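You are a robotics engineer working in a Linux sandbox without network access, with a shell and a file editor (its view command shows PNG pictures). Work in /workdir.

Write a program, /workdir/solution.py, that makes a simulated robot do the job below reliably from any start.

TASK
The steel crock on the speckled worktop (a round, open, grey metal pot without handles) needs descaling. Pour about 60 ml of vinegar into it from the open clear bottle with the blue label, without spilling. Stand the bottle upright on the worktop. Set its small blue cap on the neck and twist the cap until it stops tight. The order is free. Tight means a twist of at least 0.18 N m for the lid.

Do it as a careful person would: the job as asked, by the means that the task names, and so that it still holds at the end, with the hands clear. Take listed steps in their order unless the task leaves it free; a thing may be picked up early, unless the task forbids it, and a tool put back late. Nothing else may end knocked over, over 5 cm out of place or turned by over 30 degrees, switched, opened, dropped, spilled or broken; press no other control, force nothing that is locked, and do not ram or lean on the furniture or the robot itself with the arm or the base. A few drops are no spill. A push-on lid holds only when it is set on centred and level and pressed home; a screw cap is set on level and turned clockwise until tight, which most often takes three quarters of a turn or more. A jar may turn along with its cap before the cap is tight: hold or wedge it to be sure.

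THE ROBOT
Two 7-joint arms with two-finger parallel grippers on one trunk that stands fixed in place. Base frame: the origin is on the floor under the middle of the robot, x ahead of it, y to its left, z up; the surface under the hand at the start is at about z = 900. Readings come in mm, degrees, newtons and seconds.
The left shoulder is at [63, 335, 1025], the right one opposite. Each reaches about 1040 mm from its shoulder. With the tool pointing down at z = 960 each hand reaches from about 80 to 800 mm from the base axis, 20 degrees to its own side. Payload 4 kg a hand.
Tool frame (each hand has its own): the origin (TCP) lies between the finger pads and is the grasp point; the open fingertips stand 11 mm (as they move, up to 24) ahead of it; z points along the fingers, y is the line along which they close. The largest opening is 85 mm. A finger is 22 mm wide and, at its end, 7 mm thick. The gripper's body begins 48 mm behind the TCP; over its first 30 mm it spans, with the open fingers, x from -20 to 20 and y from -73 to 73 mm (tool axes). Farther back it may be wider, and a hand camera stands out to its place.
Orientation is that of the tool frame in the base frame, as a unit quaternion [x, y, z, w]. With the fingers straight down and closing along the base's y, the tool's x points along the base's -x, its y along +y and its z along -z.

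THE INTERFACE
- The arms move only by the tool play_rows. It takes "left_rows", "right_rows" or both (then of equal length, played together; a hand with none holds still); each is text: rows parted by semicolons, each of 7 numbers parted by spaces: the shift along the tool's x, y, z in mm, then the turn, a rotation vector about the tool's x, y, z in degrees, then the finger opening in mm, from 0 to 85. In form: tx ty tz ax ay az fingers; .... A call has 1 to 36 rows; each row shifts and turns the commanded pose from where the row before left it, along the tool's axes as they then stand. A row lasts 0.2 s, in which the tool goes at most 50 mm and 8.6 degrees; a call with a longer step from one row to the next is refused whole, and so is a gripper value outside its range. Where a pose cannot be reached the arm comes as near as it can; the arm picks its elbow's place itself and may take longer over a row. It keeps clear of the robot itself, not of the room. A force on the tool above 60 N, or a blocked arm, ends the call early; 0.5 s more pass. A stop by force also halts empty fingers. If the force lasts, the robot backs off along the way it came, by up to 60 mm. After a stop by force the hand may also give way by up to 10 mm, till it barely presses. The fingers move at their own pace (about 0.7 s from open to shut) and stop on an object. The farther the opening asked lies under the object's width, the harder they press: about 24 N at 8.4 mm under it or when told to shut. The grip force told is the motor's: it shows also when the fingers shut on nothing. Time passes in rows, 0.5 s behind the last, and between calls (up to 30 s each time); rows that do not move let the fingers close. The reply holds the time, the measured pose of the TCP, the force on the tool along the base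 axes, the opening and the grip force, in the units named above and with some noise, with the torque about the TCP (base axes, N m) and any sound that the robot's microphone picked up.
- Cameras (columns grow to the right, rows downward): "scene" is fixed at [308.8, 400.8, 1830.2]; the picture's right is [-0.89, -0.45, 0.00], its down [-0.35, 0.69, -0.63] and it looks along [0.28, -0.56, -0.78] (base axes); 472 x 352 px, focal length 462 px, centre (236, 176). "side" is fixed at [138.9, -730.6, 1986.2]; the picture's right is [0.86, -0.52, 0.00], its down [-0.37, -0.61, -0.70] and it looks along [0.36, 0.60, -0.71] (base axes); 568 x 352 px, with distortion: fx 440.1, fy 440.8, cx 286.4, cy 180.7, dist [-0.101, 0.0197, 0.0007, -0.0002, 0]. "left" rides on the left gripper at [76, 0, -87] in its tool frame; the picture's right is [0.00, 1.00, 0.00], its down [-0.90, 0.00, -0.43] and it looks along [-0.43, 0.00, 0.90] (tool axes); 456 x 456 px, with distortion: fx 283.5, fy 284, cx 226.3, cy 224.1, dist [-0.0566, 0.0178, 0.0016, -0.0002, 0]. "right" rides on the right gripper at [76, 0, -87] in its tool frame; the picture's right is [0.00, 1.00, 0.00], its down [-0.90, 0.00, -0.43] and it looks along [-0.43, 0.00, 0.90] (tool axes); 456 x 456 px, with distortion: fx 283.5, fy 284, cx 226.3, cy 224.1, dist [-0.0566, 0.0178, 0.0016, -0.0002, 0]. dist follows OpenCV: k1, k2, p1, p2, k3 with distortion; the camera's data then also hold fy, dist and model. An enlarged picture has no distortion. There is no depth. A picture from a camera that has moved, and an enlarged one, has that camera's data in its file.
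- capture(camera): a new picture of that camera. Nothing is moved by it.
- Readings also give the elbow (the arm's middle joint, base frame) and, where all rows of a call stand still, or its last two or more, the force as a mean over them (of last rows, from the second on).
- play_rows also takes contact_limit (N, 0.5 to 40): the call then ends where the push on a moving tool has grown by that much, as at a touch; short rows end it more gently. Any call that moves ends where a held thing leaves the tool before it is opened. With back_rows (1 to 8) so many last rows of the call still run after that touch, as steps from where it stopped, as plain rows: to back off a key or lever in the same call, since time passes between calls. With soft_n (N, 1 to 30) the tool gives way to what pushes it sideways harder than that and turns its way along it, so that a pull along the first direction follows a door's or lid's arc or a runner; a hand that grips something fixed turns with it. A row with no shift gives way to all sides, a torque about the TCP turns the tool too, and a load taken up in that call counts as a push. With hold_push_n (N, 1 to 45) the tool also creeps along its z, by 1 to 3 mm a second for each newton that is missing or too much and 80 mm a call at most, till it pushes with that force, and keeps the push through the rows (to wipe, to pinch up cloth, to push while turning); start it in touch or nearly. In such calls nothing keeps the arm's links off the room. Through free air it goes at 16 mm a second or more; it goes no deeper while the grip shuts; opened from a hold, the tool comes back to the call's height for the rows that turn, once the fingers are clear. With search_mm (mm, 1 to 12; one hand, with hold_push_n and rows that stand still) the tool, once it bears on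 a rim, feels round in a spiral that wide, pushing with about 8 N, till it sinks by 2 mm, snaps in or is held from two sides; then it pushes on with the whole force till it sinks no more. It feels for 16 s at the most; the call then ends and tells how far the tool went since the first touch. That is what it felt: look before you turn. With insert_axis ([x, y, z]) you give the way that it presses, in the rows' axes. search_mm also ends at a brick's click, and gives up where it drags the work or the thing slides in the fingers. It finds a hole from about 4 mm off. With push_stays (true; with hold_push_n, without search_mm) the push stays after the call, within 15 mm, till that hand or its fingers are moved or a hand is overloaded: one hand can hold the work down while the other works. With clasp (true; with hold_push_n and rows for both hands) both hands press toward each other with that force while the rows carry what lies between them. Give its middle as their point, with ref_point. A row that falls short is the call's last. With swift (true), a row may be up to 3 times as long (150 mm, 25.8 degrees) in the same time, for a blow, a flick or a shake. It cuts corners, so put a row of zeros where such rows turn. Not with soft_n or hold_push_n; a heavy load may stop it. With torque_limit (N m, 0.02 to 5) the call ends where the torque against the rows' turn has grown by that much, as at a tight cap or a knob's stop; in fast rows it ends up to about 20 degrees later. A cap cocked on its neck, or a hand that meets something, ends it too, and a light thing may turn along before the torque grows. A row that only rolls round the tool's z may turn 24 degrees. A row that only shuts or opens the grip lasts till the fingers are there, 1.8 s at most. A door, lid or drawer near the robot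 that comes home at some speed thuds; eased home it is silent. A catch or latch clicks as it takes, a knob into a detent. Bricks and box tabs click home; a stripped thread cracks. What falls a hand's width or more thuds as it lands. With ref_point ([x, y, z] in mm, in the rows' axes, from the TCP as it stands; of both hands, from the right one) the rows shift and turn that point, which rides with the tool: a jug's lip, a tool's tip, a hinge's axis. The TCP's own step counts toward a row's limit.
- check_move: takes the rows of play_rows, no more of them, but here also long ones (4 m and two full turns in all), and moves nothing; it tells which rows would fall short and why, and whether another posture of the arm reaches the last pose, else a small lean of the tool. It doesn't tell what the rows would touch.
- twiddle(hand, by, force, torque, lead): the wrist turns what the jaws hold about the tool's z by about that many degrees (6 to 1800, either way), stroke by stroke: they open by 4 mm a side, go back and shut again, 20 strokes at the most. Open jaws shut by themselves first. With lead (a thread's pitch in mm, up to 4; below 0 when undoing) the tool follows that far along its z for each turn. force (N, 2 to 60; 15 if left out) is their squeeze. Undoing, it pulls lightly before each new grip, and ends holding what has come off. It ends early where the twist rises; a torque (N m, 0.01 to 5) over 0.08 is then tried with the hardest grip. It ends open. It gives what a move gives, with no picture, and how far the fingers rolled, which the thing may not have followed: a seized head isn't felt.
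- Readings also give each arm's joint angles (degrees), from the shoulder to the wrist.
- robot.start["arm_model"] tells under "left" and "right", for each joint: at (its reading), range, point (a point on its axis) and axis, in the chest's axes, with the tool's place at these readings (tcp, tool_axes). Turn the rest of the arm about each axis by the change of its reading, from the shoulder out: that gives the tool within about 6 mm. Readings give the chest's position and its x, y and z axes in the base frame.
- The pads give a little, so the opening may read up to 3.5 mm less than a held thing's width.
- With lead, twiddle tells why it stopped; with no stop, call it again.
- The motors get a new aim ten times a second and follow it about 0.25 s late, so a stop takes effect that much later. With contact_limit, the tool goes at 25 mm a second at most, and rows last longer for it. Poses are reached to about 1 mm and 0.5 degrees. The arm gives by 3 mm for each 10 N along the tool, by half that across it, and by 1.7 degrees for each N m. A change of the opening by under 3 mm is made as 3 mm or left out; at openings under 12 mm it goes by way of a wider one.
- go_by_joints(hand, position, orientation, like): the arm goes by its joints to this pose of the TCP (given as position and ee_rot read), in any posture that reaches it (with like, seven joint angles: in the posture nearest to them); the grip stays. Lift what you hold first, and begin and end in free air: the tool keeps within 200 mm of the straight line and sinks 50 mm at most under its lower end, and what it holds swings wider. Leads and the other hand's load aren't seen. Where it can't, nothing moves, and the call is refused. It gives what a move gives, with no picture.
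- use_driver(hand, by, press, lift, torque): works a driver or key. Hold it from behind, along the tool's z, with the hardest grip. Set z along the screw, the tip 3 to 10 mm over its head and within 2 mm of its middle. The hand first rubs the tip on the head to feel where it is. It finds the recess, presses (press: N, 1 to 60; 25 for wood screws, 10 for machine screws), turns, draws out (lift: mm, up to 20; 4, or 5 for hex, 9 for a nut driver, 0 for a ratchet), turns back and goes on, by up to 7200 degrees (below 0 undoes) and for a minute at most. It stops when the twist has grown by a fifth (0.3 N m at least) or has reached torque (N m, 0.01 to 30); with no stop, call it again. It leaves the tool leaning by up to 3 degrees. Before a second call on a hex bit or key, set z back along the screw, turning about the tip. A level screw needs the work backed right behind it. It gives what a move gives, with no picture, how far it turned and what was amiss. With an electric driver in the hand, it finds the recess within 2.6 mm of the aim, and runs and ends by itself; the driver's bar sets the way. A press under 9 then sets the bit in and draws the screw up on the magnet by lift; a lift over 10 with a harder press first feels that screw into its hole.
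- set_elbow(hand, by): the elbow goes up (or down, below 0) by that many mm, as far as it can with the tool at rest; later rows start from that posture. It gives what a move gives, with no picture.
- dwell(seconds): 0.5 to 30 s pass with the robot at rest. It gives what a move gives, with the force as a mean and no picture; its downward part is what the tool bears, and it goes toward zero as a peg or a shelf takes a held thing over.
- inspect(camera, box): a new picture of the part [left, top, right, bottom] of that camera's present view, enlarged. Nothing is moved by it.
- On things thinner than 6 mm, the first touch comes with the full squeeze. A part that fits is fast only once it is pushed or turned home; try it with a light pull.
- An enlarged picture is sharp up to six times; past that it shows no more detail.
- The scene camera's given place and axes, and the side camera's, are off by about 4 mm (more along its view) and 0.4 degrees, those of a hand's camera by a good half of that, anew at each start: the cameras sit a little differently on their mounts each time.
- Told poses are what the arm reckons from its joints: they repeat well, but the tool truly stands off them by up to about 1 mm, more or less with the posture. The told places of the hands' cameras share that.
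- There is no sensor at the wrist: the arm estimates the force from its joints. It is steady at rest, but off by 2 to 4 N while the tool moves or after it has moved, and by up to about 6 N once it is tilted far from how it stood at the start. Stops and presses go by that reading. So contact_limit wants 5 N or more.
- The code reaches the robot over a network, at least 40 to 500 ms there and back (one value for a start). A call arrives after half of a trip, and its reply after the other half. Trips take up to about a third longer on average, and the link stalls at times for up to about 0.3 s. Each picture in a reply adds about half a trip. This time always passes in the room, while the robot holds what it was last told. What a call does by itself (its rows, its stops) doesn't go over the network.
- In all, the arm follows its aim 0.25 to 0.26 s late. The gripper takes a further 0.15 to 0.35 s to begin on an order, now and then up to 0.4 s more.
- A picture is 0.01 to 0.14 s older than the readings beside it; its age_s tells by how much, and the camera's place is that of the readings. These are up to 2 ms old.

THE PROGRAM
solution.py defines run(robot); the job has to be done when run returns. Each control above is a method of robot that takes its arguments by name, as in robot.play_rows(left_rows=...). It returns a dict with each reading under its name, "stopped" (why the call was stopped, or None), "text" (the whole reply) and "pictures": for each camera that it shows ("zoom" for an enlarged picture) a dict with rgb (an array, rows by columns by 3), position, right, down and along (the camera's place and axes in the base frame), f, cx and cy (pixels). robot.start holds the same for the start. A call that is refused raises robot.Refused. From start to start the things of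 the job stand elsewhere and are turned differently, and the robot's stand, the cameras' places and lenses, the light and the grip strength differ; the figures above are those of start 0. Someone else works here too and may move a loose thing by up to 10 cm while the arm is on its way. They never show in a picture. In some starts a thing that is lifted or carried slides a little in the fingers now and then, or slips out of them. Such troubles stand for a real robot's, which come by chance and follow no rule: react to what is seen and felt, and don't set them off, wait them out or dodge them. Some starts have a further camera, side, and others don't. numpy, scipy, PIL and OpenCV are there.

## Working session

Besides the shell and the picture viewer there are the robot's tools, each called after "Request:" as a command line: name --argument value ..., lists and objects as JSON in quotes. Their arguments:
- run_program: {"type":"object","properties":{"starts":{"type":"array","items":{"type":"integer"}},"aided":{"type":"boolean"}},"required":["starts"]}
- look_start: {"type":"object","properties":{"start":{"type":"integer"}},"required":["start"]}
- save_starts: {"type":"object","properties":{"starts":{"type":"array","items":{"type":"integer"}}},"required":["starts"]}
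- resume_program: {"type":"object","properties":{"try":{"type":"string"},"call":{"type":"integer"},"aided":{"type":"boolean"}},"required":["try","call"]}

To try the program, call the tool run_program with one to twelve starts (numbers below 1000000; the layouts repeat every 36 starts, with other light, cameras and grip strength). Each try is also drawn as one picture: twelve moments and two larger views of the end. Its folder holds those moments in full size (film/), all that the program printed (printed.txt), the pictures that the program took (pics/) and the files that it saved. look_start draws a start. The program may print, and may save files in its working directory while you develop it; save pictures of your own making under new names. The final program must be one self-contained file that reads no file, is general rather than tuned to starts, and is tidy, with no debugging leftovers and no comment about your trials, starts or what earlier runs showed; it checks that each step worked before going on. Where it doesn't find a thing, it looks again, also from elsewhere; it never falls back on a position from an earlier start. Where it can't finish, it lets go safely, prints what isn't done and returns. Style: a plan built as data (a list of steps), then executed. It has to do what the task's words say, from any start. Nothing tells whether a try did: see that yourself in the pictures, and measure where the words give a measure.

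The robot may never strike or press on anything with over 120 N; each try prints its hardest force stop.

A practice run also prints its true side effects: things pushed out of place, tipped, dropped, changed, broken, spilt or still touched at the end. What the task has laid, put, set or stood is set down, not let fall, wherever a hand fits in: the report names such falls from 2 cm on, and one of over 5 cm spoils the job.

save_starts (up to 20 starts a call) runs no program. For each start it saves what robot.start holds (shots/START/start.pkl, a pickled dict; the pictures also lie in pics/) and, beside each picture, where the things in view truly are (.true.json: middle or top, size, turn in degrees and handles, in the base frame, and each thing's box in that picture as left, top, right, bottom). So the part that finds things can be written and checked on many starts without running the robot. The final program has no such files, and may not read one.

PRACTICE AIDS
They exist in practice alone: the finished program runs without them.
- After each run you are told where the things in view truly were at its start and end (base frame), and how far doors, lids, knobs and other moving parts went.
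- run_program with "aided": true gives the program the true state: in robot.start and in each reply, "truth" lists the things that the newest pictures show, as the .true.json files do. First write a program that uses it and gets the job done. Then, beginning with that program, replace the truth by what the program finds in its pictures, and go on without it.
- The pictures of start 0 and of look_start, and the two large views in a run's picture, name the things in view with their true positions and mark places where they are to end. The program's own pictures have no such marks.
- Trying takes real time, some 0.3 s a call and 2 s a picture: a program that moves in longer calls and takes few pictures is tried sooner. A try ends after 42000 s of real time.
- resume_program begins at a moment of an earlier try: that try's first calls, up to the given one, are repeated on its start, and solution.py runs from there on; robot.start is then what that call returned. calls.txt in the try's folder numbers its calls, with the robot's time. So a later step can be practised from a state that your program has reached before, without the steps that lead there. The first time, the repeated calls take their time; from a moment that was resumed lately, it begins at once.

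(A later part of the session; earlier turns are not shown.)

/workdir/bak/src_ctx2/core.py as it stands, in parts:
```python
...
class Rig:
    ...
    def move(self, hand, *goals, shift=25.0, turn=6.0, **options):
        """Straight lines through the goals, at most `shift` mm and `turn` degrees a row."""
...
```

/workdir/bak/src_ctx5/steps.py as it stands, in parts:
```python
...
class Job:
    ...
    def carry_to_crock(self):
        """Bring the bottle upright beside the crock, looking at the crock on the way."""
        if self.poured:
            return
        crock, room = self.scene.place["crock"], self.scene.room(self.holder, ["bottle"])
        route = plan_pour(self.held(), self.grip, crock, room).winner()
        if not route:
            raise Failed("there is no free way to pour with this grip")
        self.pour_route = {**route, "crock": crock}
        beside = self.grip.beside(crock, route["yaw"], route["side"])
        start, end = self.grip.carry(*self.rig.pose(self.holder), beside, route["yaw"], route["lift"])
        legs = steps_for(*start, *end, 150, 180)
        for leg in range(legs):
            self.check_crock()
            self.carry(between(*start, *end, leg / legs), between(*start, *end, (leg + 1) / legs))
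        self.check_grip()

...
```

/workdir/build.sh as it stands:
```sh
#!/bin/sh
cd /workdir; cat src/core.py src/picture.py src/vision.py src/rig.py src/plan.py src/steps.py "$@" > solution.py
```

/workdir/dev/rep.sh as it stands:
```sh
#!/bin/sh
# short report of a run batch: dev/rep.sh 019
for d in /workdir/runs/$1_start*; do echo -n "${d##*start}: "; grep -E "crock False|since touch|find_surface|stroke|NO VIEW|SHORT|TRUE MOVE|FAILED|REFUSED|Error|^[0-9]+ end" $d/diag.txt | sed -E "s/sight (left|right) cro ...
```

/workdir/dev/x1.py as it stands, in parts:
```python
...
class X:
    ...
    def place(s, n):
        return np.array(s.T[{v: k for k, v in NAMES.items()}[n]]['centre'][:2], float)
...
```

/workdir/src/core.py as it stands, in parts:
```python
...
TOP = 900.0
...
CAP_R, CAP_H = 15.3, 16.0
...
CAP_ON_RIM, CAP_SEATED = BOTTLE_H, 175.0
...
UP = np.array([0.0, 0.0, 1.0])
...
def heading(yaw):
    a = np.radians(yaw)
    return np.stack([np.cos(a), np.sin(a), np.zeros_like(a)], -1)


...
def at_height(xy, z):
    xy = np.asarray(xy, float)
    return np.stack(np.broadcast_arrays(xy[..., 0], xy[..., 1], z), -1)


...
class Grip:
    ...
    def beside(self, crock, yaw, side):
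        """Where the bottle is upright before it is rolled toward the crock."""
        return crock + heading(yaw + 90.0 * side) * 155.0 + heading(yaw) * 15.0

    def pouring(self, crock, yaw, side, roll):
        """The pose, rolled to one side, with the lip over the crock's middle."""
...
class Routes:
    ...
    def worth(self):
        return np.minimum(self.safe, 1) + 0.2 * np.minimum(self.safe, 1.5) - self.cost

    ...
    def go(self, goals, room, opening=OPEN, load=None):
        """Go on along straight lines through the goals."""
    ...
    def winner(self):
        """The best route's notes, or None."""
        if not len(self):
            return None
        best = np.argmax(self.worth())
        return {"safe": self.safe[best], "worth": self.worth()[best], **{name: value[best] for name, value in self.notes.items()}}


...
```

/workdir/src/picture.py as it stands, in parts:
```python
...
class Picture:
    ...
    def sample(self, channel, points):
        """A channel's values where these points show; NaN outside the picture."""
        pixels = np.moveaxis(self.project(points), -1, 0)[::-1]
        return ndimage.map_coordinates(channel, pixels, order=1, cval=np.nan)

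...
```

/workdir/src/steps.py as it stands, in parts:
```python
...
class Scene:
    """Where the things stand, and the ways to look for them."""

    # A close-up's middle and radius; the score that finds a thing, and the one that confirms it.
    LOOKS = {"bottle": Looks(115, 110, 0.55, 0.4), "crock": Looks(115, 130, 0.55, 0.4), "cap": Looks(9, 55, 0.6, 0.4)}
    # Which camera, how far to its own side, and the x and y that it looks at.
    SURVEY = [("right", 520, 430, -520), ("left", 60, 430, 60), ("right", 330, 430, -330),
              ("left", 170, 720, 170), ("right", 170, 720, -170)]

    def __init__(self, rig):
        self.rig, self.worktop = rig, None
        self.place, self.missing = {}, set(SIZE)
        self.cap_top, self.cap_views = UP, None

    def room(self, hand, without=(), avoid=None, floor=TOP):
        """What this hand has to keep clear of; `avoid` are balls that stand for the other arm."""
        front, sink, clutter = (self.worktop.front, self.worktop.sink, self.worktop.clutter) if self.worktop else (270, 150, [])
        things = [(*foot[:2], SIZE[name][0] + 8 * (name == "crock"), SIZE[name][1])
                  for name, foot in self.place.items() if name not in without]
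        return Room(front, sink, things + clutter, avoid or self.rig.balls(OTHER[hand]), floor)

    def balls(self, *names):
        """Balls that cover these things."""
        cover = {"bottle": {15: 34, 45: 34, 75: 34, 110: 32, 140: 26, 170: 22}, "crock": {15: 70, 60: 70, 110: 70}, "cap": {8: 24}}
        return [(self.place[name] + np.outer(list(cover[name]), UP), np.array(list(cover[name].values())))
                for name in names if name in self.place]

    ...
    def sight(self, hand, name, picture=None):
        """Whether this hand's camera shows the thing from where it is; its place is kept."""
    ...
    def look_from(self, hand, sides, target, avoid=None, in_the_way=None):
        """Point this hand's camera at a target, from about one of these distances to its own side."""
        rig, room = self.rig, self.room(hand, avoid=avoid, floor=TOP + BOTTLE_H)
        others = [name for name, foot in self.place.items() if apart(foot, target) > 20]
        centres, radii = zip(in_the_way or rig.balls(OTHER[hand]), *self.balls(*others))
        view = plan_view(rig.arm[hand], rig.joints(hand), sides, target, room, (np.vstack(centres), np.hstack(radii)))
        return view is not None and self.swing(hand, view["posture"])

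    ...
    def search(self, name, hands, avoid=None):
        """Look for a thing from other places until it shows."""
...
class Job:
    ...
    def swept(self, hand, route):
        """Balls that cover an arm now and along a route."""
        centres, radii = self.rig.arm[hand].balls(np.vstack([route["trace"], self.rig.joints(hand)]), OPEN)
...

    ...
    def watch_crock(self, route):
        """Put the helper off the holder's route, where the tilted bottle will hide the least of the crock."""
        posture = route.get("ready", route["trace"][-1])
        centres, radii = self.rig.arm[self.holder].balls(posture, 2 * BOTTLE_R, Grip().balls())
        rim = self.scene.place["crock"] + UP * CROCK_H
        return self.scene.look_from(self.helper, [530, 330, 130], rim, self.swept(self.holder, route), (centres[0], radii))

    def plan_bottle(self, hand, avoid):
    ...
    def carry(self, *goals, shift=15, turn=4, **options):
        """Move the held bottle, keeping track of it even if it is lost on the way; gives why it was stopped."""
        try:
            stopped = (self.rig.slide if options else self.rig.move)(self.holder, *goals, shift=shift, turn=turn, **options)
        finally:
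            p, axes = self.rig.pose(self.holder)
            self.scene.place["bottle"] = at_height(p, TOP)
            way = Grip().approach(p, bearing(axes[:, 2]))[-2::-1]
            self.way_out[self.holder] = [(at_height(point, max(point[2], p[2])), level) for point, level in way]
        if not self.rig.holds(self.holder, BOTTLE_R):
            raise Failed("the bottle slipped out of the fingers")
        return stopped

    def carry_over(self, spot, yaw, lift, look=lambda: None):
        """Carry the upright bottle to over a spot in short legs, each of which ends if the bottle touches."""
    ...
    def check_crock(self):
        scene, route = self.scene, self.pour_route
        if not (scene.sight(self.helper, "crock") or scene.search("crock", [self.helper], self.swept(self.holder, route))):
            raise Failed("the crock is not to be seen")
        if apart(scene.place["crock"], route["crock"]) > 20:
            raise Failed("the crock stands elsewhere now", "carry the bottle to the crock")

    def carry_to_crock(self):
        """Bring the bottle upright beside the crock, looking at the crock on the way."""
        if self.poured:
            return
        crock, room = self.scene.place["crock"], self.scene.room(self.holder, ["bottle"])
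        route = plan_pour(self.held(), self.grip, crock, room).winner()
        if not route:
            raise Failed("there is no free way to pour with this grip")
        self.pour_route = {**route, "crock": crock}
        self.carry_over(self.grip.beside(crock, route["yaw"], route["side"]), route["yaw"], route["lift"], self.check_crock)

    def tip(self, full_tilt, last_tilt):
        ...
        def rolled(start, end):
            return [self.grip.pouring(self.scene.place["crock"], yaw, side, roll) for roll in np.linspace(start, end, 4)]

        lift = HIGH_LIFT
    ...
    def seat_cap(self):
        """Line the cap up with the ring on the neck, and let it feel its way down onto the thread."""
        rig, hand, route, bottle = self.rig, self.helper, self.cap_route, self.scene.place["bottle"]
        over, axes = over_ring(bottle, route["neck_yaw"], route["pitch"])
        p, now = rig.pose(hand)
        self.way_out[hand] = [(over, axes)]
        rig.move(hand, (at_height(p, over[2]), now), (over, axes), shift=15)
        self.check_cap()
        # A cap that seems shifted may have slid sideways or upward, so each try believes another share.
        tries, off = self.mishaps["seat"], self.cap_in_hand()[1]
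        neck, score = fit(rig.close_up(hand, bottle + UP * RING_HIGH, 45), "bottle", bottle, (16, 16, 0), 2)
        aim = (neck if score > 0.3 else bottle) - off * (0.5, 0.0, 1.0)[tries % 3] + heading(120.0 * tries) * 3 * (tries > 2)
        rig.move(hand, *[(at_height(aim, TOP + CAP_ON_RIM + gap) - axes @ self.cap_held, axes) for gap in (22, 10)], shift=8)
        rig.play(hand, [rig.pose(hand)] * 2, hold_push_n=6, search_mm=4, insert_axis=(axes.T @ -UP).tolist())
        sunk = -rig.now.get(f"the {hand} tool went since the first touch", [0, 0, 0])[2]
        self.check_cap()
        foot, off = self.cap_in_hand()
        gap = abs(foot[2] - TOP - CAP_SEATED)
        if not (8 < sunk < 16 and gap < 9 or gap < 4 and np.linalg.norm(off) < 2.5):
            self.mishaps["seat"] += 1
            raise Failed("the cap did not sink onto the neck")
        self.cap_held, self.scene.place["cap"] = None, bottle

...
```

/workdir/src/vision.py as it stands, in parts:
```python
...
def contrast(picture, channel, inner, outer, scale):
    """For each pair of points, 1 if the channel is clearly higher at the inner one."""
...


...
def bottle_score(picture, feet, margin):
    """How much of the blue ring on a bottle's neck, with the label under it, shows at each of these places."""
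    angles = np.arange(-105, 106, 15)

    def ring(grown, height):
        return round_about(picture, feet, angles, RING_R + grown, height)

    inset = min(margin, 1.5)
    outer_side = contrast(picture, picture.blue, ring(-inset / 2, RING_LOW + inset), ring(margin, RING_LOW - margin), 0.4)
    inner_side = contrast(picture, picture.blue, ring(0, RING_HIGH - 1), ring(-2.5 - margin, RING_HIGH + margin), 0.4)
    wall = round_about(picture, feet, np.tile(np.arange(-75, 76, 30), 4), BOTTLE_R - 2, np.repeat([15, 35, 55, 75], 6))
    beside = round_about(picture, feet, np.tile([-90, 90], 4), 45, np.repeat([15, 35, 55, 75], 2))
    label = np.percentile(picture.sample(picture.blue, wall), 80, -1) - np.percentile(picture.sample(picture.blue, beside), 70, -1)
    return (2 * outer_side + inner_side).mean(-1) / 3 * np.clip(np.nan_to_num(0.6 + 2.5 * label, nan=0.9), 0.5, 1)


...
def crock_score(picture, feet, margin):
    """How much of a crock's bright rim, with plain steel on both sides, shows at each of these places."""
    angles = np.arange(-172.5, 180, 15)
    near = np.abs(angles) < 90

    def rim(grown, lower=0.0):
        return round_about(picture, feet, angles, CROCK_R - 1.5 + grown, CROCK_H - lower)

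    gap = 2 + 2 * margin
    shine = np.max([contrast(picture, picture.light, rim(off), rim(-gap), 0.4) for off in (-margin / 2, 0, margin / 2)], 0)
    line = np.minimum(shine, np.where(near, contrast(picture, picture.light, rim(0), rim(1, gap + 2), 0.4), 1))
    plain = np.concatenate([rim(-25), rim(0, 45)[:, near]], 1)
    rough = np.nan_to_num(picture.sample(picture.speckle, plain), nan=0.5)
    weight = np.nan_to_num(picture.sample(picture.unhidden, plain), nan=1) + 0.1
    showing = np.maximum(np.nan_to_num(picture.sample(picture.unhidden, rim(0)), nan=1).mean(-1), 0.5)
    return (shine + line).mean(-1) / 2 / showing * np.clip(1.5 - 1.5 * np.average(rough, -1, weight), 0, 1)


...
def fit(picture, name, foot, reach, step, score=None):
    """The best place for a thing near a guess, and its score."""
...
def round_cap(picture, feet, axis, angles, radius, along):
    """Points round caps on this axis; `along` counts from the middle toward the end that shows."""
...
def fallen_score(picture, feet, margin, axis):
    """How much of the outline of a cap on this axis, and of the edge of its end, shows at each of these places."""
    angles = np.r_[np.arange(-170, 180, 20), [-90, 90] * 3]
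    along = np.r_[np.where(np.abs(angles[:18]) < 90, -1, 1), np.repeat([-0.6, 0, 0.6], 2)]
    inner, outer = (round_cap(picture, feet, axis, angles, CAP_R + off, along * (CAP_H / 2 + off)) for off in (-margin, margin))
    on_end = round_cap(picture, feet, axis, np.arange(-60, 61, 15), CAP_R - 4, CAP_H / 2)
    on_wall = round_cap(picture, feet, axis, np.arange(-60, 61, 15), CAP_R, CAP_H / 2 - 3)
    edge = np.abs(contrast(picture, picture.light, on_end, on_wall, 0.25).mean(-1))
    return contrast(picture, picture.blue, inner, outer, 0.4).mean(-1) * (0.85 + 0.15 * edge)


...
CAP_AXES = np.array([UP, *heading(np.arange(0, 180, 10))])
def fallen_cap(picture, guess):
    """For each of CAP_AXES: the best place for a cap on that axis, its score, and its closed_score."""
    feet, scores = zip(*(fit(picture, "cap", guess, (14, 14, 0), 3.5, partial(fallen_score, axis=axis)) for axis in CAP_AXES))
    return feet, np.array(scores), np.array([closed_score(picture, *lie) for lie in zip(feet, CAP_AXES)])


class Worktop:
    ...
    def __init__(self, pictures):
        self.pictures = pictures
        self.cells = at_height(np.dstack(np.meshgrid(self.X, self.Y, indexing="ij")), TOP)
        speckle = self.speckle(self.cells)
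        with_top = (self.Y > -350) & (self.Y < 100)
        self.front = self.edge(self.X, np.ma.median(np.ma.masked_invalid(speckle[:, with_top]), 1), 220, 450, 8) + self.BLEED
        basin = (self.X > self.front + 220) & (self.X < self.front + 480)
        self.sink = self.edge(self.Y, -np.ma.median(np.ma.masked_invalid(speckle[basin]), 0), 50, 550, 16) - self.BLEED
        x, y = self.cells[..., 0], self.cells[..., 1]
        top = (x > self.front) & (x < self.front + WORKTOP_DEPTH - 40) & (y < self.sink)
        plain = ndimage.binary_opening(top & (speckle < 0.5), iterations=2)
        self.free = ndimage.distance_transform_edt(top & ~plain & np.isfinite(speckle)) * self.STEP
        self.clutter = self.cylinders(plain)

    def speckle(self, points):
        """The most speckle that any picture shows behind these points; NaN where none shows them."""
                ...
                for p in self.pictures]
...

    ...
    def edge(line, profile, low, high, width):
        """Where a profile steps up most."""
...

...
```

```bash
cd /workdir && python3 - <<'EOF'
def sub(p,a,b):
    s=open(p).read(); assert s.count(a)==1,(p,a,s.count(a)); open(p,'w').write(s.replace(a,b))
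C,S,V='src/core.py','src/steps.py','src/vision.py'
sub(C,'''        return {"safe": self.safe[best], "worth": self.worth()[best], **{name: value[best] for name, value in self.notes.items()}}''',
'''        notes = {**self.notes, "safe": self.safe, "worth": self.worth()}
        return {name: value[best] for name, value in notes.items()}''')
sub(S,'''        front, sink, clutter = (self.worktop.front, self.worktop.sink, self.worktop.clutter) if self.worktop else (270, 150, [])
''','''        top = self.worktop
        front, sink, clutter = (top.front, top.sink, top.clutter) if top else (270, 150, [])
''')
sub(S,'''        cover = {"bottle": {15: 34, 45: 34, 75: 34, 110: 32, 140: 26, 170: 22}, "crock": {15: 70, 60: 70, 110: 70}, "cap": {8: 24}}
        return [(self.place[name] + np.outer(list(cover[name]), UP), np.array(list(cover[name].values())))
''','''        return [(self.place[name] + np.outer(list(self.COVER[name]), UP), np.array(list(self.COVER[name].values())))
''')
sub(S,'''    # Which camera, how far''','''    # The radii of the balls that cover a thing, by their heights.
    COVER = {"bottle": {15: 34, 45: 34, 75: 34, 110: 32, 140: 26, 170: 22},
             "crock": {15: 70, 60: 70, 110: 70}, "cap": {8: 24}}
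    # Which camera, how far''')
sub(S,'''        return self.scene.look_from(self.helper, [530, 330, 130], rim, self.swept(self.holder, route), (centres[0], radii))
''','''        avoid = self.swept(self.holder, route)
        return self.scene.look_from(self.helper, [530, 330, 130], rim, avoid, (centres[0], radii))
''')
sub(S,'''        try:
            stopped = (self.rig.slide if options else self.rig.move)(self.holder, *goals, shift=shift, turn=turn, **options)
''','''        go = self.rig.slide if options else self.rig.move
        try:
            stopped = go(self.holder, *goals, shift=shift, turn=turn, **options)
''')
sub(S,'''        scene, route = self.scene, self.pour_route
        if not (scene.sight(self.helper, "crock") or scene.search("crock", [self.helper], self.swept(self.holder, route))):
''','''        scene, hand, route = self.scene, self.helper, self.pour_route
        if not (scene.sight(hand, "crock") or scene.search("crock", [hand], self.swept(self.holder, route))):
''')
sub(S,'''        self.carry_over(self.grip.beside(crock, route["yaw"], route["side"]), route["yaw"], route["lift"], self.check_crock)
''','''        beside = self.grip.beside(crock, route["yaw"], route["side"])
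        self.carry_over(beside, route["yaw"], route["lift"], self.check_crock)
''')
sub(S,'''            return [self.grip.pouring(self.scene.place["crock"], yaw, side, roll) for roll in np.linspace(start, end, 4)]
''','''            crock = self.scene.place["crock"]
            return [self.grip.pouring(crock, yaw, side, roll) for roll in np.linspace(start, end, 4)]
''')
sub(S,'''        aim = (neck if score > 0.3 else bottle) - off * (0.5, 0.0, 1.0)[tries % 3] + heading(120.0 * tries) * 3 * (tries > 2)
        rig.move(hand, *[(at_height(aim, TOP + CAP_ON_RIM + gap) - axes @ self.cap_held, axes) for gap in (22, 10)], shift=8)
''','''        aside = heading(120.0 * tries) * 3 * (tries > 2) - off * (0.5, 0.0, 1.0)[tries % 3]
        on_rim = at_height((neck if score > 0.3 else bottle) + aside, TOP + CAP_ON_RIM) - axes @ self.cap_held
        rig.move(hand, (on_rim + UP * 22, axes), (on_rim + UP * 10, axes), shift=8)
''')
sub(V,'''    angles = np.arange(-105, 106, 15)

    def ring''','''    angles, blue = np.arange(-105, 106, 15), picture.blue

    def ring''')
sub(V,'outer_side = contrast(picture, picture.blue,','outer_side = contrast(picture, blue,')
sub(V,'inner_side = contrast(picture, picture.blue,','inner_side = contrast(picture, blue,')
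sub(V,'np.percentile(picture.sample(picture.blue, wall), 80, -1) - np.percentile(picture.sample(picture.blue, beside), 70, -1)','np.percentile(picture.sample(blue, wall), 80, -1) - np.percentile(picture.sample(blue, beside), 70, -1)')
sub(V,'''    gap = 2 + 2 * margin
    shine = np.max([contrast(picture, picture.light, rim(off), rim(-gap), 0.4) for off in (-margin / 2, 0, margin / 2)], 0)
    line = np.minimum(shine, np.where(near, contrast(picture, picture.light, rim(0), rim(1, gap + 2), 0.4), 1))
''','''    gap, light = 2 + 2 * margin, picture.light
    shine = np.max([contrast(picture, light, rim(off), rim(-gap), 0.4) for off in (-margin / 2, 0, margin / 2)], 0)
    line = np.minimum(shine, np.where(near, contrast(picture, light, rim(0), rim(1, gap + 2), 0.4), 1))
''')
sub(V,'''    inner, outer = (round_cap(picture, feet, axis, angles, CAP_R + off, along * (CAP_H / 2 + off)) for off in (-margin, margin))
''','''    inner, outer = (round_cap(picture, feet, axis, angles, CAP_R + off, along * (CAP_H / 2 + off))
                    for off in (-margin, margin))
''')
sub(V,'''    feet, scores = zip(*(fit(picture, "cap", guess, (14, 14, 0), 3.5, partial(fallen_score, axis=axis)) for axis in CAP_AXES))
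''','''    fits = [fit(picture, "cap", guess, (14, 14, 0), 3.5, partial(fallen_score, axis=axis)) for axis in CAP_AXES]
    feet, scores = zip(*fits)
''')
sub(V,'''        speckle = self.speckle(self.cells)
        with_top = (self.Y > -350) & (self.Y < 100)
        self.front = self.edge(self.X, np.ma.median(np.ma.masked_invalid(speckle[:, with_top]), 1), 220, 450, 8) + self.BLEED
        basin = (self.X > self.front + 220) & (self.X < self.front + 480)
        self.sink = self.edge(self.Y, -np.ma.median(np.ma.masked_invalid(speckle[basin]), 0), 50, 550, 16) - self.BLEED
''','''        speckle = self.speckle(self.cells)
        seen, with_top = np.ma.masked_invalid(speckle), (self.Y > -350) & (self.Y < 100)
        self.front = self.edge(self.X, np.ma.median(seen[:, with_top], 1), 220, 450, 8) + self.BLEED
        basin = (self.X > self.front + 220) & (self.X < self.front + 480)
        self.sink = self.edge(self.Y, -np.ma.median(seen[basin], 0), 50, 550, 16) - self.BLEED
''')
EOF
awk 'length>120 {print FILENAME":"FNR": "$0}' src/*.py; python3 dev/mock.py 0 26 7 2>&1 | tail -3; python3 dev/b3.py | head -1
./build.sh dev/dry.py dev/wrap.py; python3 -c "
print([(s,s%36) for s in (4202,4239,4277,4314,4352,4389,4427,4464,4502,4539,4577,4614)])"
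```

```text
26 0 l pour [('0.73', 35)] spot [ 467. -180.] cap 1.50 pitch 90 slack 17 short 0.0 calls 84 hops 21 11s ['Done.']
7 0 l pour [('0.73', 35)] spot [ 467. -330.] cap 1.50 pitch 90 slack 17 short 0.0 calls 82 hops 22 10s ['Done.']
228 [0.43 0.44 0.66 0.68 0.7  0.7  0.7  0.71 0.71 0.71 0.72 0.72 0.72 0.72 0.72 0.72 0.73 0.73 0.73 0.73] 53 [0.33 0.33 0.34 0.35 0.37 0.45 0.46 0.47 0.47 0.77]
[(4202, 26), (4239, 27), (4277, 29), (4314, 30), (4352, 32), (4389, 33), (4427, 35), (4464, 0), (4502, 2), (4539, 3), (4577, 5), (4614, 6)]
```

Request:
run_program --starts '[4238,4248,4287,4325,4366,4407,4451,4477,4520,4564,4604,4643]' --aided true

```text
start 4238: the program ran to its end; ended at 259 s after 124 calls; force stops 0; side effects: none; picture: runs/023_start4238/film.png
truly, at the start (base frame, mm): condiment bottle middle [307.0, -45.0, 993.0], turned 81.0 degrees; steel crock middle [784.0, 157.0, 962.0], turned 23.0 degrees; right kitchen unit worktop top [580.0, -518.0, 900.0], turned -90.0 degrees; lid middle [580.0, 20.0, 909.0], turned -90.0 degrees; mug middle [376.0, -413.0, 944.0], turned 79.0 degrees; tumbler middle [680.0, -103.0, 1558.0], turned 172.0 degrees
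truly, at the end (base frame, mm): condiment bottle middle [458.0, -226.0, 993.0], turned 102.0 degrees; steel crock middle [784.0, 157.0, 962.0], turned 23.0 degrees; right kitchen unit worktop top [580.0, -518.0, 900.0], turned -90.0 degrees; lid middle [458.0, -226.0, 1080.0], turned -37.0 degrees; mug middle [376.0, -413.0, 944.0], turned 79.0 degrees; dishwasher program dial middle [283.0, -105.0, 777.0], turned to 0.0 degrees (shut 0.0, open 240.0)
truly, parts that move: dishwasher program dial turns from 0 (shut) to 240 (open) degrees: 0 at the start, 0 to 0 on the way, 0 at the end
Done.

start 4248: the program ran to its end; ended at 276 s after 137 calls; force stops 0; side effects: none; picture: runs/023_start4248/film.png
truly, at the start (base frame, mm): condiment bottle middle [510.0, -167.0, 993.0], turned -23.0 degrees; steel crock middle [858.0, 102.0, 962.0], turned 113.0 degrees; right kitchen unit worktop top [630.0, -568.0, 900.0], turned -90.0 degrees; mug middle [473.0, -407.0, 944.0], turned 79.0 degrees
truly, at the end (base frame, mm): condiment bottle middle [510.0, -168.0, 993.0], turned -53.0 degrees; steel crock middle [858.0, 102.0, 962.0], turned 113.0 degrees; right kitchen unit worktop top [630.0, -568.0, 900.0], turned -90.0 degrees; lid middle [510.0, -168.0, 1080.0], turned -3.0 degrees; mug middle [473.0, -407.0, 944.0], turned 79.0 degrees; dishwasher program dial middle [333.0, -155.0, 777.0], turned to 0.0 degrees (shut 0.0, open 240.0)
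truly, parts that move: dishwasher program dial turns from 0 (shut) to 240 (open) degrees: 0 at the start, 0 to 0 on the way, 0 at the end
Done.

start 4287: the program ran to its end; ended at 558 s after 279 calls; force stops 0; side effects: none; picture: runs/023_start4287/film.png
truly, at the start (base frame, mm): condiment bottle middle [529.0, -381.0, 993.0], turned 68.0 degrees; steel crock middle [749.0, 23.0, 962.0], turned -120.0 degrees; right kitchen unit worktop top [630.0, -518.0, 900.0], turned -90.0 degrees; mug middle [473.0, -522.0, 944.0], turned 79.0 degrees; lid middle [630.0, 20.0, 909.0], turned -90.0 degrees
truly, at the end (base frame, mm): condiment bottle middle [460.0, -329.0, 993.0], turned 73.0 degrees; steel crock middle [749.0, 23.0, 962.0], turned -120.0 degrees; right kitchen unit worktop top [630.0, -518.0, 900.0], turned -90.0 degrees; lid middle [460.0, -329.0, 1080.0], turned -130.0 degrees; mug middle [473.0, -522.0, 944.0], turned 79.0 degrees; plate middle [790.0, -500.0, 911.0], turned -90.0 degrees
truly, parts that move: dishwasher program dial turns from 0 (shut) to 240 (open) degrees: 0 at the start, 0 to 0 on the way, 0 at the end; top kitchen unit pan drawer slides from 0 (shut) to 475 (open) mm: 0 at the start, 0 to 0 on the way, 0 at the end; tap spout turns from 0 (shut) to 60 (open) degrees: 0 at the start, 0 to 0 on the way, 0 at the end; tap lever turns from 0 (shut) to 40 (open) degrees: 0 at the start, 0 to 0 on the way, 0 at the end
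take the bottle: the bottle slid in the fingers
take the cap: stopped in row 14 (right hand): the held thing left the tool; the commanded pose is now the measured one
take the cap: the cap has fallen over
turn the cap the right way up: stopped in row 6 (right hand): the held thing left the tool; the commanded pose is now the measured one
turn the cap the right way up: stopped in row 4 (right hand): the held thing left the tool; the commanded pose is now the measured one
Done.

start 4325: the program ran to its end; ended at 273 s after 122 calls; force stops 0; side effects: none; picture: runs/023_start4325/film.png
truly, at the start (base frame, mm): condiment bottle middle [674.0, -179.0, 993.0], turned -95.0 degrees; steel crock middle [686.0, -8.0, 962.0], turned 16.0 degrees; right kitchen unit worktop top [580.0, -518.0, 900.0], turned -90.0 degrees; lid middle [580.0, 20.0, 909.0], turned -90.0 degrees; mug middle [423.0, -471.0, 944.0], turned 79.0 degrees
truly, at the end (base frame, mm): condiment bottle middle [466.0, -181.0, 993.0], turned -112.0 degrees; steel crock middle [686.0, -8.0, 962.0], turned 16.0 degrees; lid middle [466.0, -181.0, 1080.0], turned 28.0 degrees
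truly, parts that move: tap spout turns from 0 (shut) to 60 (open) degrees: 0 at the start, 0 to 0 on the way, 0 at the end; tap lever turns from 0 (shut) to 40 (open) degrees: 0 at the start, 0 to 0 on the way, 0 at the end
Done.

start 4366: the program ran to its end; ended at 246 s after 133 calls; force stops 0; side effects: none; picture: runs/023_start4366/film.png
truly, at the start (base frame, mm): condiment bottle middle [682.0, -128.0, 993.0], turned 158.0 degrees; steel crock middle [724.0, 185.0, 962.0], turned -118.0 degrees; right kitchen unit worktop top [680.0, -468.0, 900.0], turned -90.0 degrees; mug middle [523.0, -485.0, 944.0], turned 79.0 degrees
truly, at the end (base frame, mm): condiment bottle middle [560.0, -130.0, 993.0], turned 149.0 degrees; steel crock middle [724.0, 185.0, 962.0], turned -118.0 degrees; right kitchen unit worktop top [680.0, -468.0, 900.0], turned -90.0 degrees; lid middle [560.0, -130.0, 1081.0], turned -10.0 degrees; mug middle [523.0, -485.0, 944.0], turned 79.0 degrees
Done.

start 4407: the program ran to its end; ended at 267 s after 126 calls; force stops 0; side effects: none; picture: runs/023_start4407/film.png
truly, at the start (base frame, mm): condiment bottle middle [816.0, -96.0, 993.0], turned -37.0 degrees; steel crock middle [799.0, 268.0, 962.0], turned -64.0 degrees; right kitchen unit worktop top [680.0, -468.0, 900.0], turned -90.0 degrees; mug middle [523.0, -403.0, 944.0], turned 79.0 degrees
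truly, at the end (base frame, mm): condiment bottle middle [486.0, -24.0, 993.0], turned -93.0 degrees; steel crock middle [799.0, 268.0, 962.0], turned -64.0 degrees; right kitchen unit worktop top [680.0, -468.0, 900.0], turned -90.0 degrees; lid middle [486.0, -24.0, 1080.0], turned -8.0 degrees; mug middle [523.0, -403.0, 944.0], turned 79.0 degrees
truly, parts that move: tap lever turns from 0 (shut) to 40 (open) degrees: 0 at the start, 0 to 0 on the way, 0 at the end
Done.

start 4451: the program ran to its end; ended at 251 s after 122 calls; force stops 0; side effects: none; picture: runs/023_start4451/film.png
truly, at the start (base frame, mm): condiment bottle middle [595.0, 60.0, 993.0], turned -70.0 degrees; steel crock middle [784.0, 184.0, 962.0], turned -108.0 degrees; right kitchen unit worktop top [680.0, -518.0, 900.0], turned -90.0 degrees
truly, at the end (base frame, mm): condiment bottle middle [478.0, -28.0, 993.0], turned -70.0 degrees; steel crock middle [784.0, 184.0, 962.0], turned -108.0 degrees; right kitchen unit worktop top [680.0, -518.0, 900.0], turned -90.0 degrees; lid middle [478.0, -28.0, 1080.0], turned -2.0 degrees; dishwasher program dial middle [383.0, -105.0, 777.0], turned to 0.0 degrees (shut 0.0, open 240.0)
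truly, parts that move: dishwasher program dial turns from 0 (shut) to 240 (open) degrees: 0 at the start, 0 to 0 on the way, 0 at the end
Done.

start 4477: the program ran to its end; ended at 229 s after 126 calls; force stops 0; side effects: none; picture: runs/023_start4477/film.png
truly, at the start (base frame, mm): condiment bottle middle [652.0, -198.0, 993.0], turned 42.0 degrees; steel crock middle [815.0, 116.0, 962.0], turned 68.0 degrees; right kitchen unit worktop top [630.0, -568.0, 900.0], turned -90.0 degrees; mug middle [473.0, -311.0, 944.0], turned 79.0 degrees
truly, at the end (base frame, mm): condiment bottle middle [429.0, -180.0, 993.0], turned -18.0 degrees; steel crock middle [815.0, 116.0, 962.0], turned 68.0 degrees; lid middle [429.0, -180.0, 1080.0], turned -1.0 degrees; mug middle [473.0, -311.0, 944.0], turned 79.0 degrees; dishwasher program dial middle [333.0, -155.0, 777.0], turned to 0.0 degrees (shut 0.0, open 240.0)
truly, parts that move: dishwasher program dial turns from 0 (shut) to 240 (open) degrees: 0 at the start, 0 to 0 on the way, 0 at the end
Done.

start 4520: the program ran to its end; ended at 273 s after 131 calls; force stops 0; side effects: none; picture: runs/023_start4520/film.png
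truly, at the start (base frame, mm): condiment bottle middle [538.0, -76.0, 993.0], turned -63.0 degrees; steel crock middle [832.0, -157.0, 962.0], turned -133.0 degrees; right kitchen unit worktop top [680.0, -518.0, 900.0], turned -90.0 degrees
truly, at the end (base frame, mm): condiment bottle middle [563.0, 171.0, 993.0], turned -33.0 degrees; steel crock middle [832.0, -157.0, 962.0], turned -133.0 degrees; right kitchen unit worktop top [680.0, -518.0, 900.0], turned -90.0 degrees; lid middle [563.0, 171.0, 1080.0], turned -2.0 degrees
Done.

start 4564: the program ran to its end; ended at 272 s after 150 calls; force stops 0; side effects: none; picture: runs/023_start4564/film.png
truly, at the start (base frame, mm): condiment bottle middle [640.0, -27.0, 993.0], turned -69.0 degrees; steel crock middle [861.0, 195.0, 962.0], turned -15.0 degrees; right kitchen unit worktop top [680.0, -468.0, 900.0], turned -90.0 degrees
truly, at the end (base frame, mm): condiment bottle middle [567.0, -129.0, 993.0], turned -78.0 degrees; steel crock middle [861.0, 195.0, 962.0], turned -15.0 degrees; right kitchen unit worktop top [680.0, -468.0, 900.0], turned -90.0 degrees; lid middle [567.0, -129.0, 1081.0], turned -9.0 degrees; dishwasher program dial middle [383.0, -55.0, 777.0], turned to 0.0 degrees (shut 0.0, open 240.0); mug middle [523.0, -479.0, 944.0], turned 79.0 degrees
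truly, parts that move: dishwasher program dial turns from 0 (shut) to 240 (open) degrees: 0 at the start, 0 to 0 on the way, 0 at the end
pour 60 ml into the crock: the bottle slid in the fingers
Done.

start 4604: the program ran to its end; ended at 209 s after 111 calls; force stops 0; side effects: vinegar tipped; spilled 7 ml or g; something was spilt; picture: runs/023_start4604/film.png
truly, at the start (base frame, mm): condiment bottle middle [744.0, -260.0, 993.0], turned -3.0 degrees; steel crock middle [749.0, 10.0, 962.0], turned 105.0 degrees; right kitchen unit worktop top [630.0, -518.0, 900.0], turned -90.0 degrees; lid middle [630.0, 20.0, 909.0], turned -90.0 degrees
truly, at the end (base frame, mm): condiment bottle middle [483.0, 19.0, 926.0], turned -17.0 degrees; steel crock middle [749.0, 10.0, 962.0], turned 105.0 degrees; right kitchen unit worktop top [630.0, -518.0, 900.0], turned -90.0 degrees; lid middle [629.0, 23.0, 909.0], turned -89.0 degrees; dishwasher program dial middle [333.0, -105.0, 777.0], turned to 0.0 degrees (shut 0.0, open 240.0); mug middle [473.0, -521.0, 944.0], turned 80.0 degrees
truly, parts that move: dishwasher program dial turns from 0 (shut) to 240 (open) degrees: 0 at the start, 0 to 0 on the way, 0 at the end
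set the cap on the neck: the cap did not sink onto the neck
set the cap on the neck: stopped in row 3 (left hand): the arm was blocked; the commanded pose is now the measured one
set the cap on the neck: the left hand fell short
set the cap on the neck: stopped in row 3 (left hand): the arm was blocked; the commanded pose is now the measured one
set the cap on the neck: the left hand fell short
set the cap on the neck: the left hand fell short
Not done: set the cap on the neck; twist the cap tight; let go

start 4643: the program ran to its end; ended at 359 s after 176 calls; force stops 0; side effects: none; picture: runs/023_start4643/film.png
truly, at the start (base frame, mm): condiment bottle middle [398.0, 60.0, 993.0], turned 26.0 degrees; steel crock middle [854.0, 33.0, 962.0], turned 177.0 degrees; right kitchen unit worktop top [630.0, -568.0, 900.0], turned -90.0 degrees; mug middle [473.0, -387.0, 944.0], turned 79.0 degrees; lid middle [630.0, -30.0, 909.0], turned -90.0 degrees
truly, at the end (base frame, mm): condiment bottle middle [519.0, 171.0, 993.0], turned -47.0 degrees; steel crock middle [854.0, 33.0, 962.0], turned 177.0 degrees; right kitchen unit worktop top [630.0, -568.0, 900.0], turned -90.0 degrees; lid middle [519.0, 171.0, 1080.0], turned 1.0 degrees; tap spout middle [792.0, 499.0, 1172.0], turned to 0.0 degrees (shut 0.0, open 60.0)
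truly, parts that move: tap spout turns from 0 (shut) to 60 (open) degrees: 0 at the start, 0 to 0 on the way, 0 at the end; tap lever turns from 0 (shut) to 40 (open) degrees: 0 at the start, 0 to 0 on the way, 0 at the end
take the bottle: the bottle slid in the fingers
take the bottle: the bottle slid in the fingers
Done.
```

```bash
cd /workdir; dev/rep.sh 023; grep -n "" runs/023_start4604/diag.txt | sed -n '/stand the bottle/,$p' | cut -c1-230
```

```text
4238: 4 Cmiss;8 Cmiss;13 Cmiss;lv 38.5 0.55 ml 61;seat [-0.5, -0.2, -0.3];120F;120F;23T;5T;8T;real 1425;
4248: 5 Cmiss;11 Cmiss;18 Cmiss;lv 41.5 0.45 ml 67;seat [0.2, -0.1, -0.1];120F;121F;27T;4T;4T;real 1509;
4287: 48 FAILED the bottle slid in the fingers;lv 41.0 1.11 ml 66;115 FAILED stopped in row 14 (right hand): the held thing left the tool; the commanded pose is now t;119 FAILED the cap has fallen over;121 look_from left [330, 130, 530] NO VIEW;141 FAILED stopped in row 6 (right hand): the held thing left the tool; the commanded pose is now th;186 FAILED stopped in row 4 (right hand): the held thing left the tool; the commanded pose is now th;seat [-1.5, -3.0, -11.5];120F;120F;31T;2T;4T;real 2664;
4325: lv 38.5 0.88 ml 61;seat [-2.6, -1.2, -11.3];119F;120F;39T;3T;3T;real 1461;
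4366: lv 38.0 0.84 ml 60;seat [-1.8, 0.6, -11.3];120F;119F;26T;9T;6T;real 1304;
4407: lv 37.0 0.58 ml 58;seat [1.8, -1.5, -11.2];120F;120F;35T;2T;3T;real 1404;
4451: 4 Cmiss;8 Cmiss;15 Cmiss;lv 41.5 0.70 ml 67;seat [1.1, -2.0, -11.4];120F;120F;32T;2T;3T;real 1319;
4477: 5 Cmiss;11 Cmiss;16 Cmiss;lv 42.5 1.26 ml 69;seat [-1.3, -1.0, -11.5];120F;120F;16T;15T;1T;real 1233;
4520: 5 Cmiss;10 Cmiss;16 Cmiss;21 Cmiss;25 Cmiss;lv 40.5 0.69 ml 65;seat [0.8, 3.3, -11.3];120F;120F;30T;2T;4T;real 1429;
4564: 5 Cmiss;10 Cmiss;15 Cmiss;lv 40.5 0.56 ml 65;59 FAILED the bottle slid in the fingers;seat [-2.6, -0.7, -11.3];120F;120F;39T;4T;8T;real 1454;
4604: lv 42.5 0.94 ml 69;seat [-0.8, -0.4, -0.2];91 FAILED the cap did not sink onto the neck;93 FAILED stopped in row 3 (left hand): the arm was blocked; the commanded pose is now the measured ;95 FAILED the left hand fell short;96 FAILED stopped in row 3 (left hand): the arm was blocked; the commanded pose is now the measured ;98 FAILED the left hand fell short;104 FAILED the left hand fell short;real 1231;
4643: 4 Cmiss;7 Cmiss;14 Cmiss;21 Cmiss;25 Cmiss;56 FAILED the bottle slid in the fingers;73 FAILED the bottle slid in the fingers;lv 40.0 0.48 ml 64;seat [1.6, -0.9, 0.1];120F;120F;34T;2T;5T;real 1846;
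56:61 == stand the bottle on the worktop t 100.5 real 509
57:62 label_shift -1.5 0.95 true [ 0.1  0.3 -0.8] tilt 0
58:62 level_scores 42.5 1.02
59:64 label_shift 0.5 0.81 true [ 1.   0.5 -0.3] tilt 0
60:64 level_scores 41.0 1.03
61:66 label_shift -0.5 0.91 true [ 0.5 -0.  -0.2] tilt 0
62:66 level_scores 41.5 0.78
63:68 label_shift -1.0 0.99 true [ 0.8 -0.2 -1.5] tilt 0
64:68 level_scores 41.5 1.16
65:69 stop: 6 stopped in row 20 (right hand): the force on the tool changed by as mu [-0.3, 1.1, 0.8] [3.6, 3.8, -3.3] bottle [477. -30. 900.] 0
66:70 set_down [477.  -30.    0.3] 75.0 35.0 tcp [476.2 -30.  958.8]
67:70 == steady the bottle t 124.4 real 644
68:73 guesses bottle ['0.79']
69:73 sight right bottle True [-0.1  1.4]
70:75 == take the cap t 132.7 real 680
71:79 guesses cap ['0.96']
72:79 sight left cap True [3.2 1.2]
73:83 fit cap [5. 1. 0.] 0.81
74:85 {'yaw': np.float64(-180.0), 'pitch': np.float64(102.0), 'neck_yaw': np.float64(-180.0), 'safe': np.float64(1.0613431453932776)}
75:85 == set the cap on the neck t 150.9 real 777
76:87 fit cap [ 1.9  1.5 -0.2] 0.54
77:87 cap_in_hand [ 480.7  -27.5 1119.8] off [-3.8  0.   0. ] true off [-5.7 -1.5  0.2]
78:88 fit bottle [2.9 1.1 0. ] 0.74
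79:90 since touch [-0.8, -0.4, -0.2]
80:91 fit cap [-2.1  2.3 -0.8] 0.59
81:91 cap_in_hand [ 480.2  -28.2 1074.2] off [-7.2  0.5  0. ] true off [-5.2 -1.8  0.8]
82:91 FAILED the cap did not sink onto the neck
83:91 == take the cap t 174.7 real 943
84:91 {'yaw': np.float64(-180.0), 'pitch': np.float64(102.0), 'neck_yaw': np.float64(-180.0), 'safe': np.float64(1.0613431453932776)}
85:91 == set the cap on the neck t 174.7 real 943
86:93 stop: None stopped in row 3 (left hand): the arm was blocked; the commanded pose  [-1.1, 1.8, -2.7] [5.2, 0.8, -1.8] bottle [479. -31. 914.] 1
87:93 FAILED stopped in row 3 (left hand): the arm was blocked; the commanded pose is now the measured one
88:93 == take the cap t 178.3 real 966
89:93 {'yaw': np.float64(-180.0), 'pitch': np.float64(102.0), 'neck_yaw': np.float64(-180.0), 'safe': np.float64(1.0613431453932776)}
90:93 == set the cap on the neck t 178.3 real 966
91:95 FAILED the left hand fell short
92:95 == take the cap t 180.8 real 983
93:95 {'yaw': np.float64(-180.0), 'pitch': np.float64(102.0), 'neck_yaw': np.float64(-180.0), 'safe': np.float64(1.0613431453932776)}
94:95 == set the cap on the neck t 180.8 real 983
95:96 stop: None stopped in row 3 (left hand): the arm was blocked; the commanded pose  [-1.4, 0.6, -4.9] [4.3, 3.3, 0.0] bottle [478. -30. 930.] 1
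96:96 FAILED stopped in row 3 (left hand): the arm was blocked; the commanded pose is now the measured one
97:96 == take the cap t 182.6 real 994
98:96 {'yaw': np.float64(-180.0), 'pitch': np.float64(102.0), 'neck_yaw': np.float64(-180.0), 'safe': np.float64(1.0613431453932776)}
99:96 == set the cap on the neck t 182.6 real 994
100:98 FAILED the left hand fell short
101:98 == take the cap t 184.6 real 1008
102:98 {'yaw': np.float64(-180.0), 'pitch': np.float64(102.0), 'neck_yaw': np.float64(-180.0), 'safe': np.float64(1.0613431453932776)}
103:98 == set the cap on the neck t 184.6 real 1008
104:101 fit cap [-2.8  1.3  0.6] 0.57
105:101 cap_in_hand [ 479.7  -28.  1118.6] off [-7.5  0.2  0. ] true off [-4.7 -1.  -0.6]
106:102 fit bottle [-18.4 -15.9 -44. ] 0.25
107:104 FAILED the left hand fell short
108:107 stop: 6 stopped in row 8 (left hand): the force on the tool changed by as much [-0.5, 0.1, 1.6] [3.2, 4.2, -3.9] bottle [487.   3. 891.] 66
109:111 end {'bottle': (array([483.,  19., 833.]), 90), 'crock': (array([749.,  10., 900.]), 0), 'cap': (array([629.,  23., 900.]), 0)} real 1231
```

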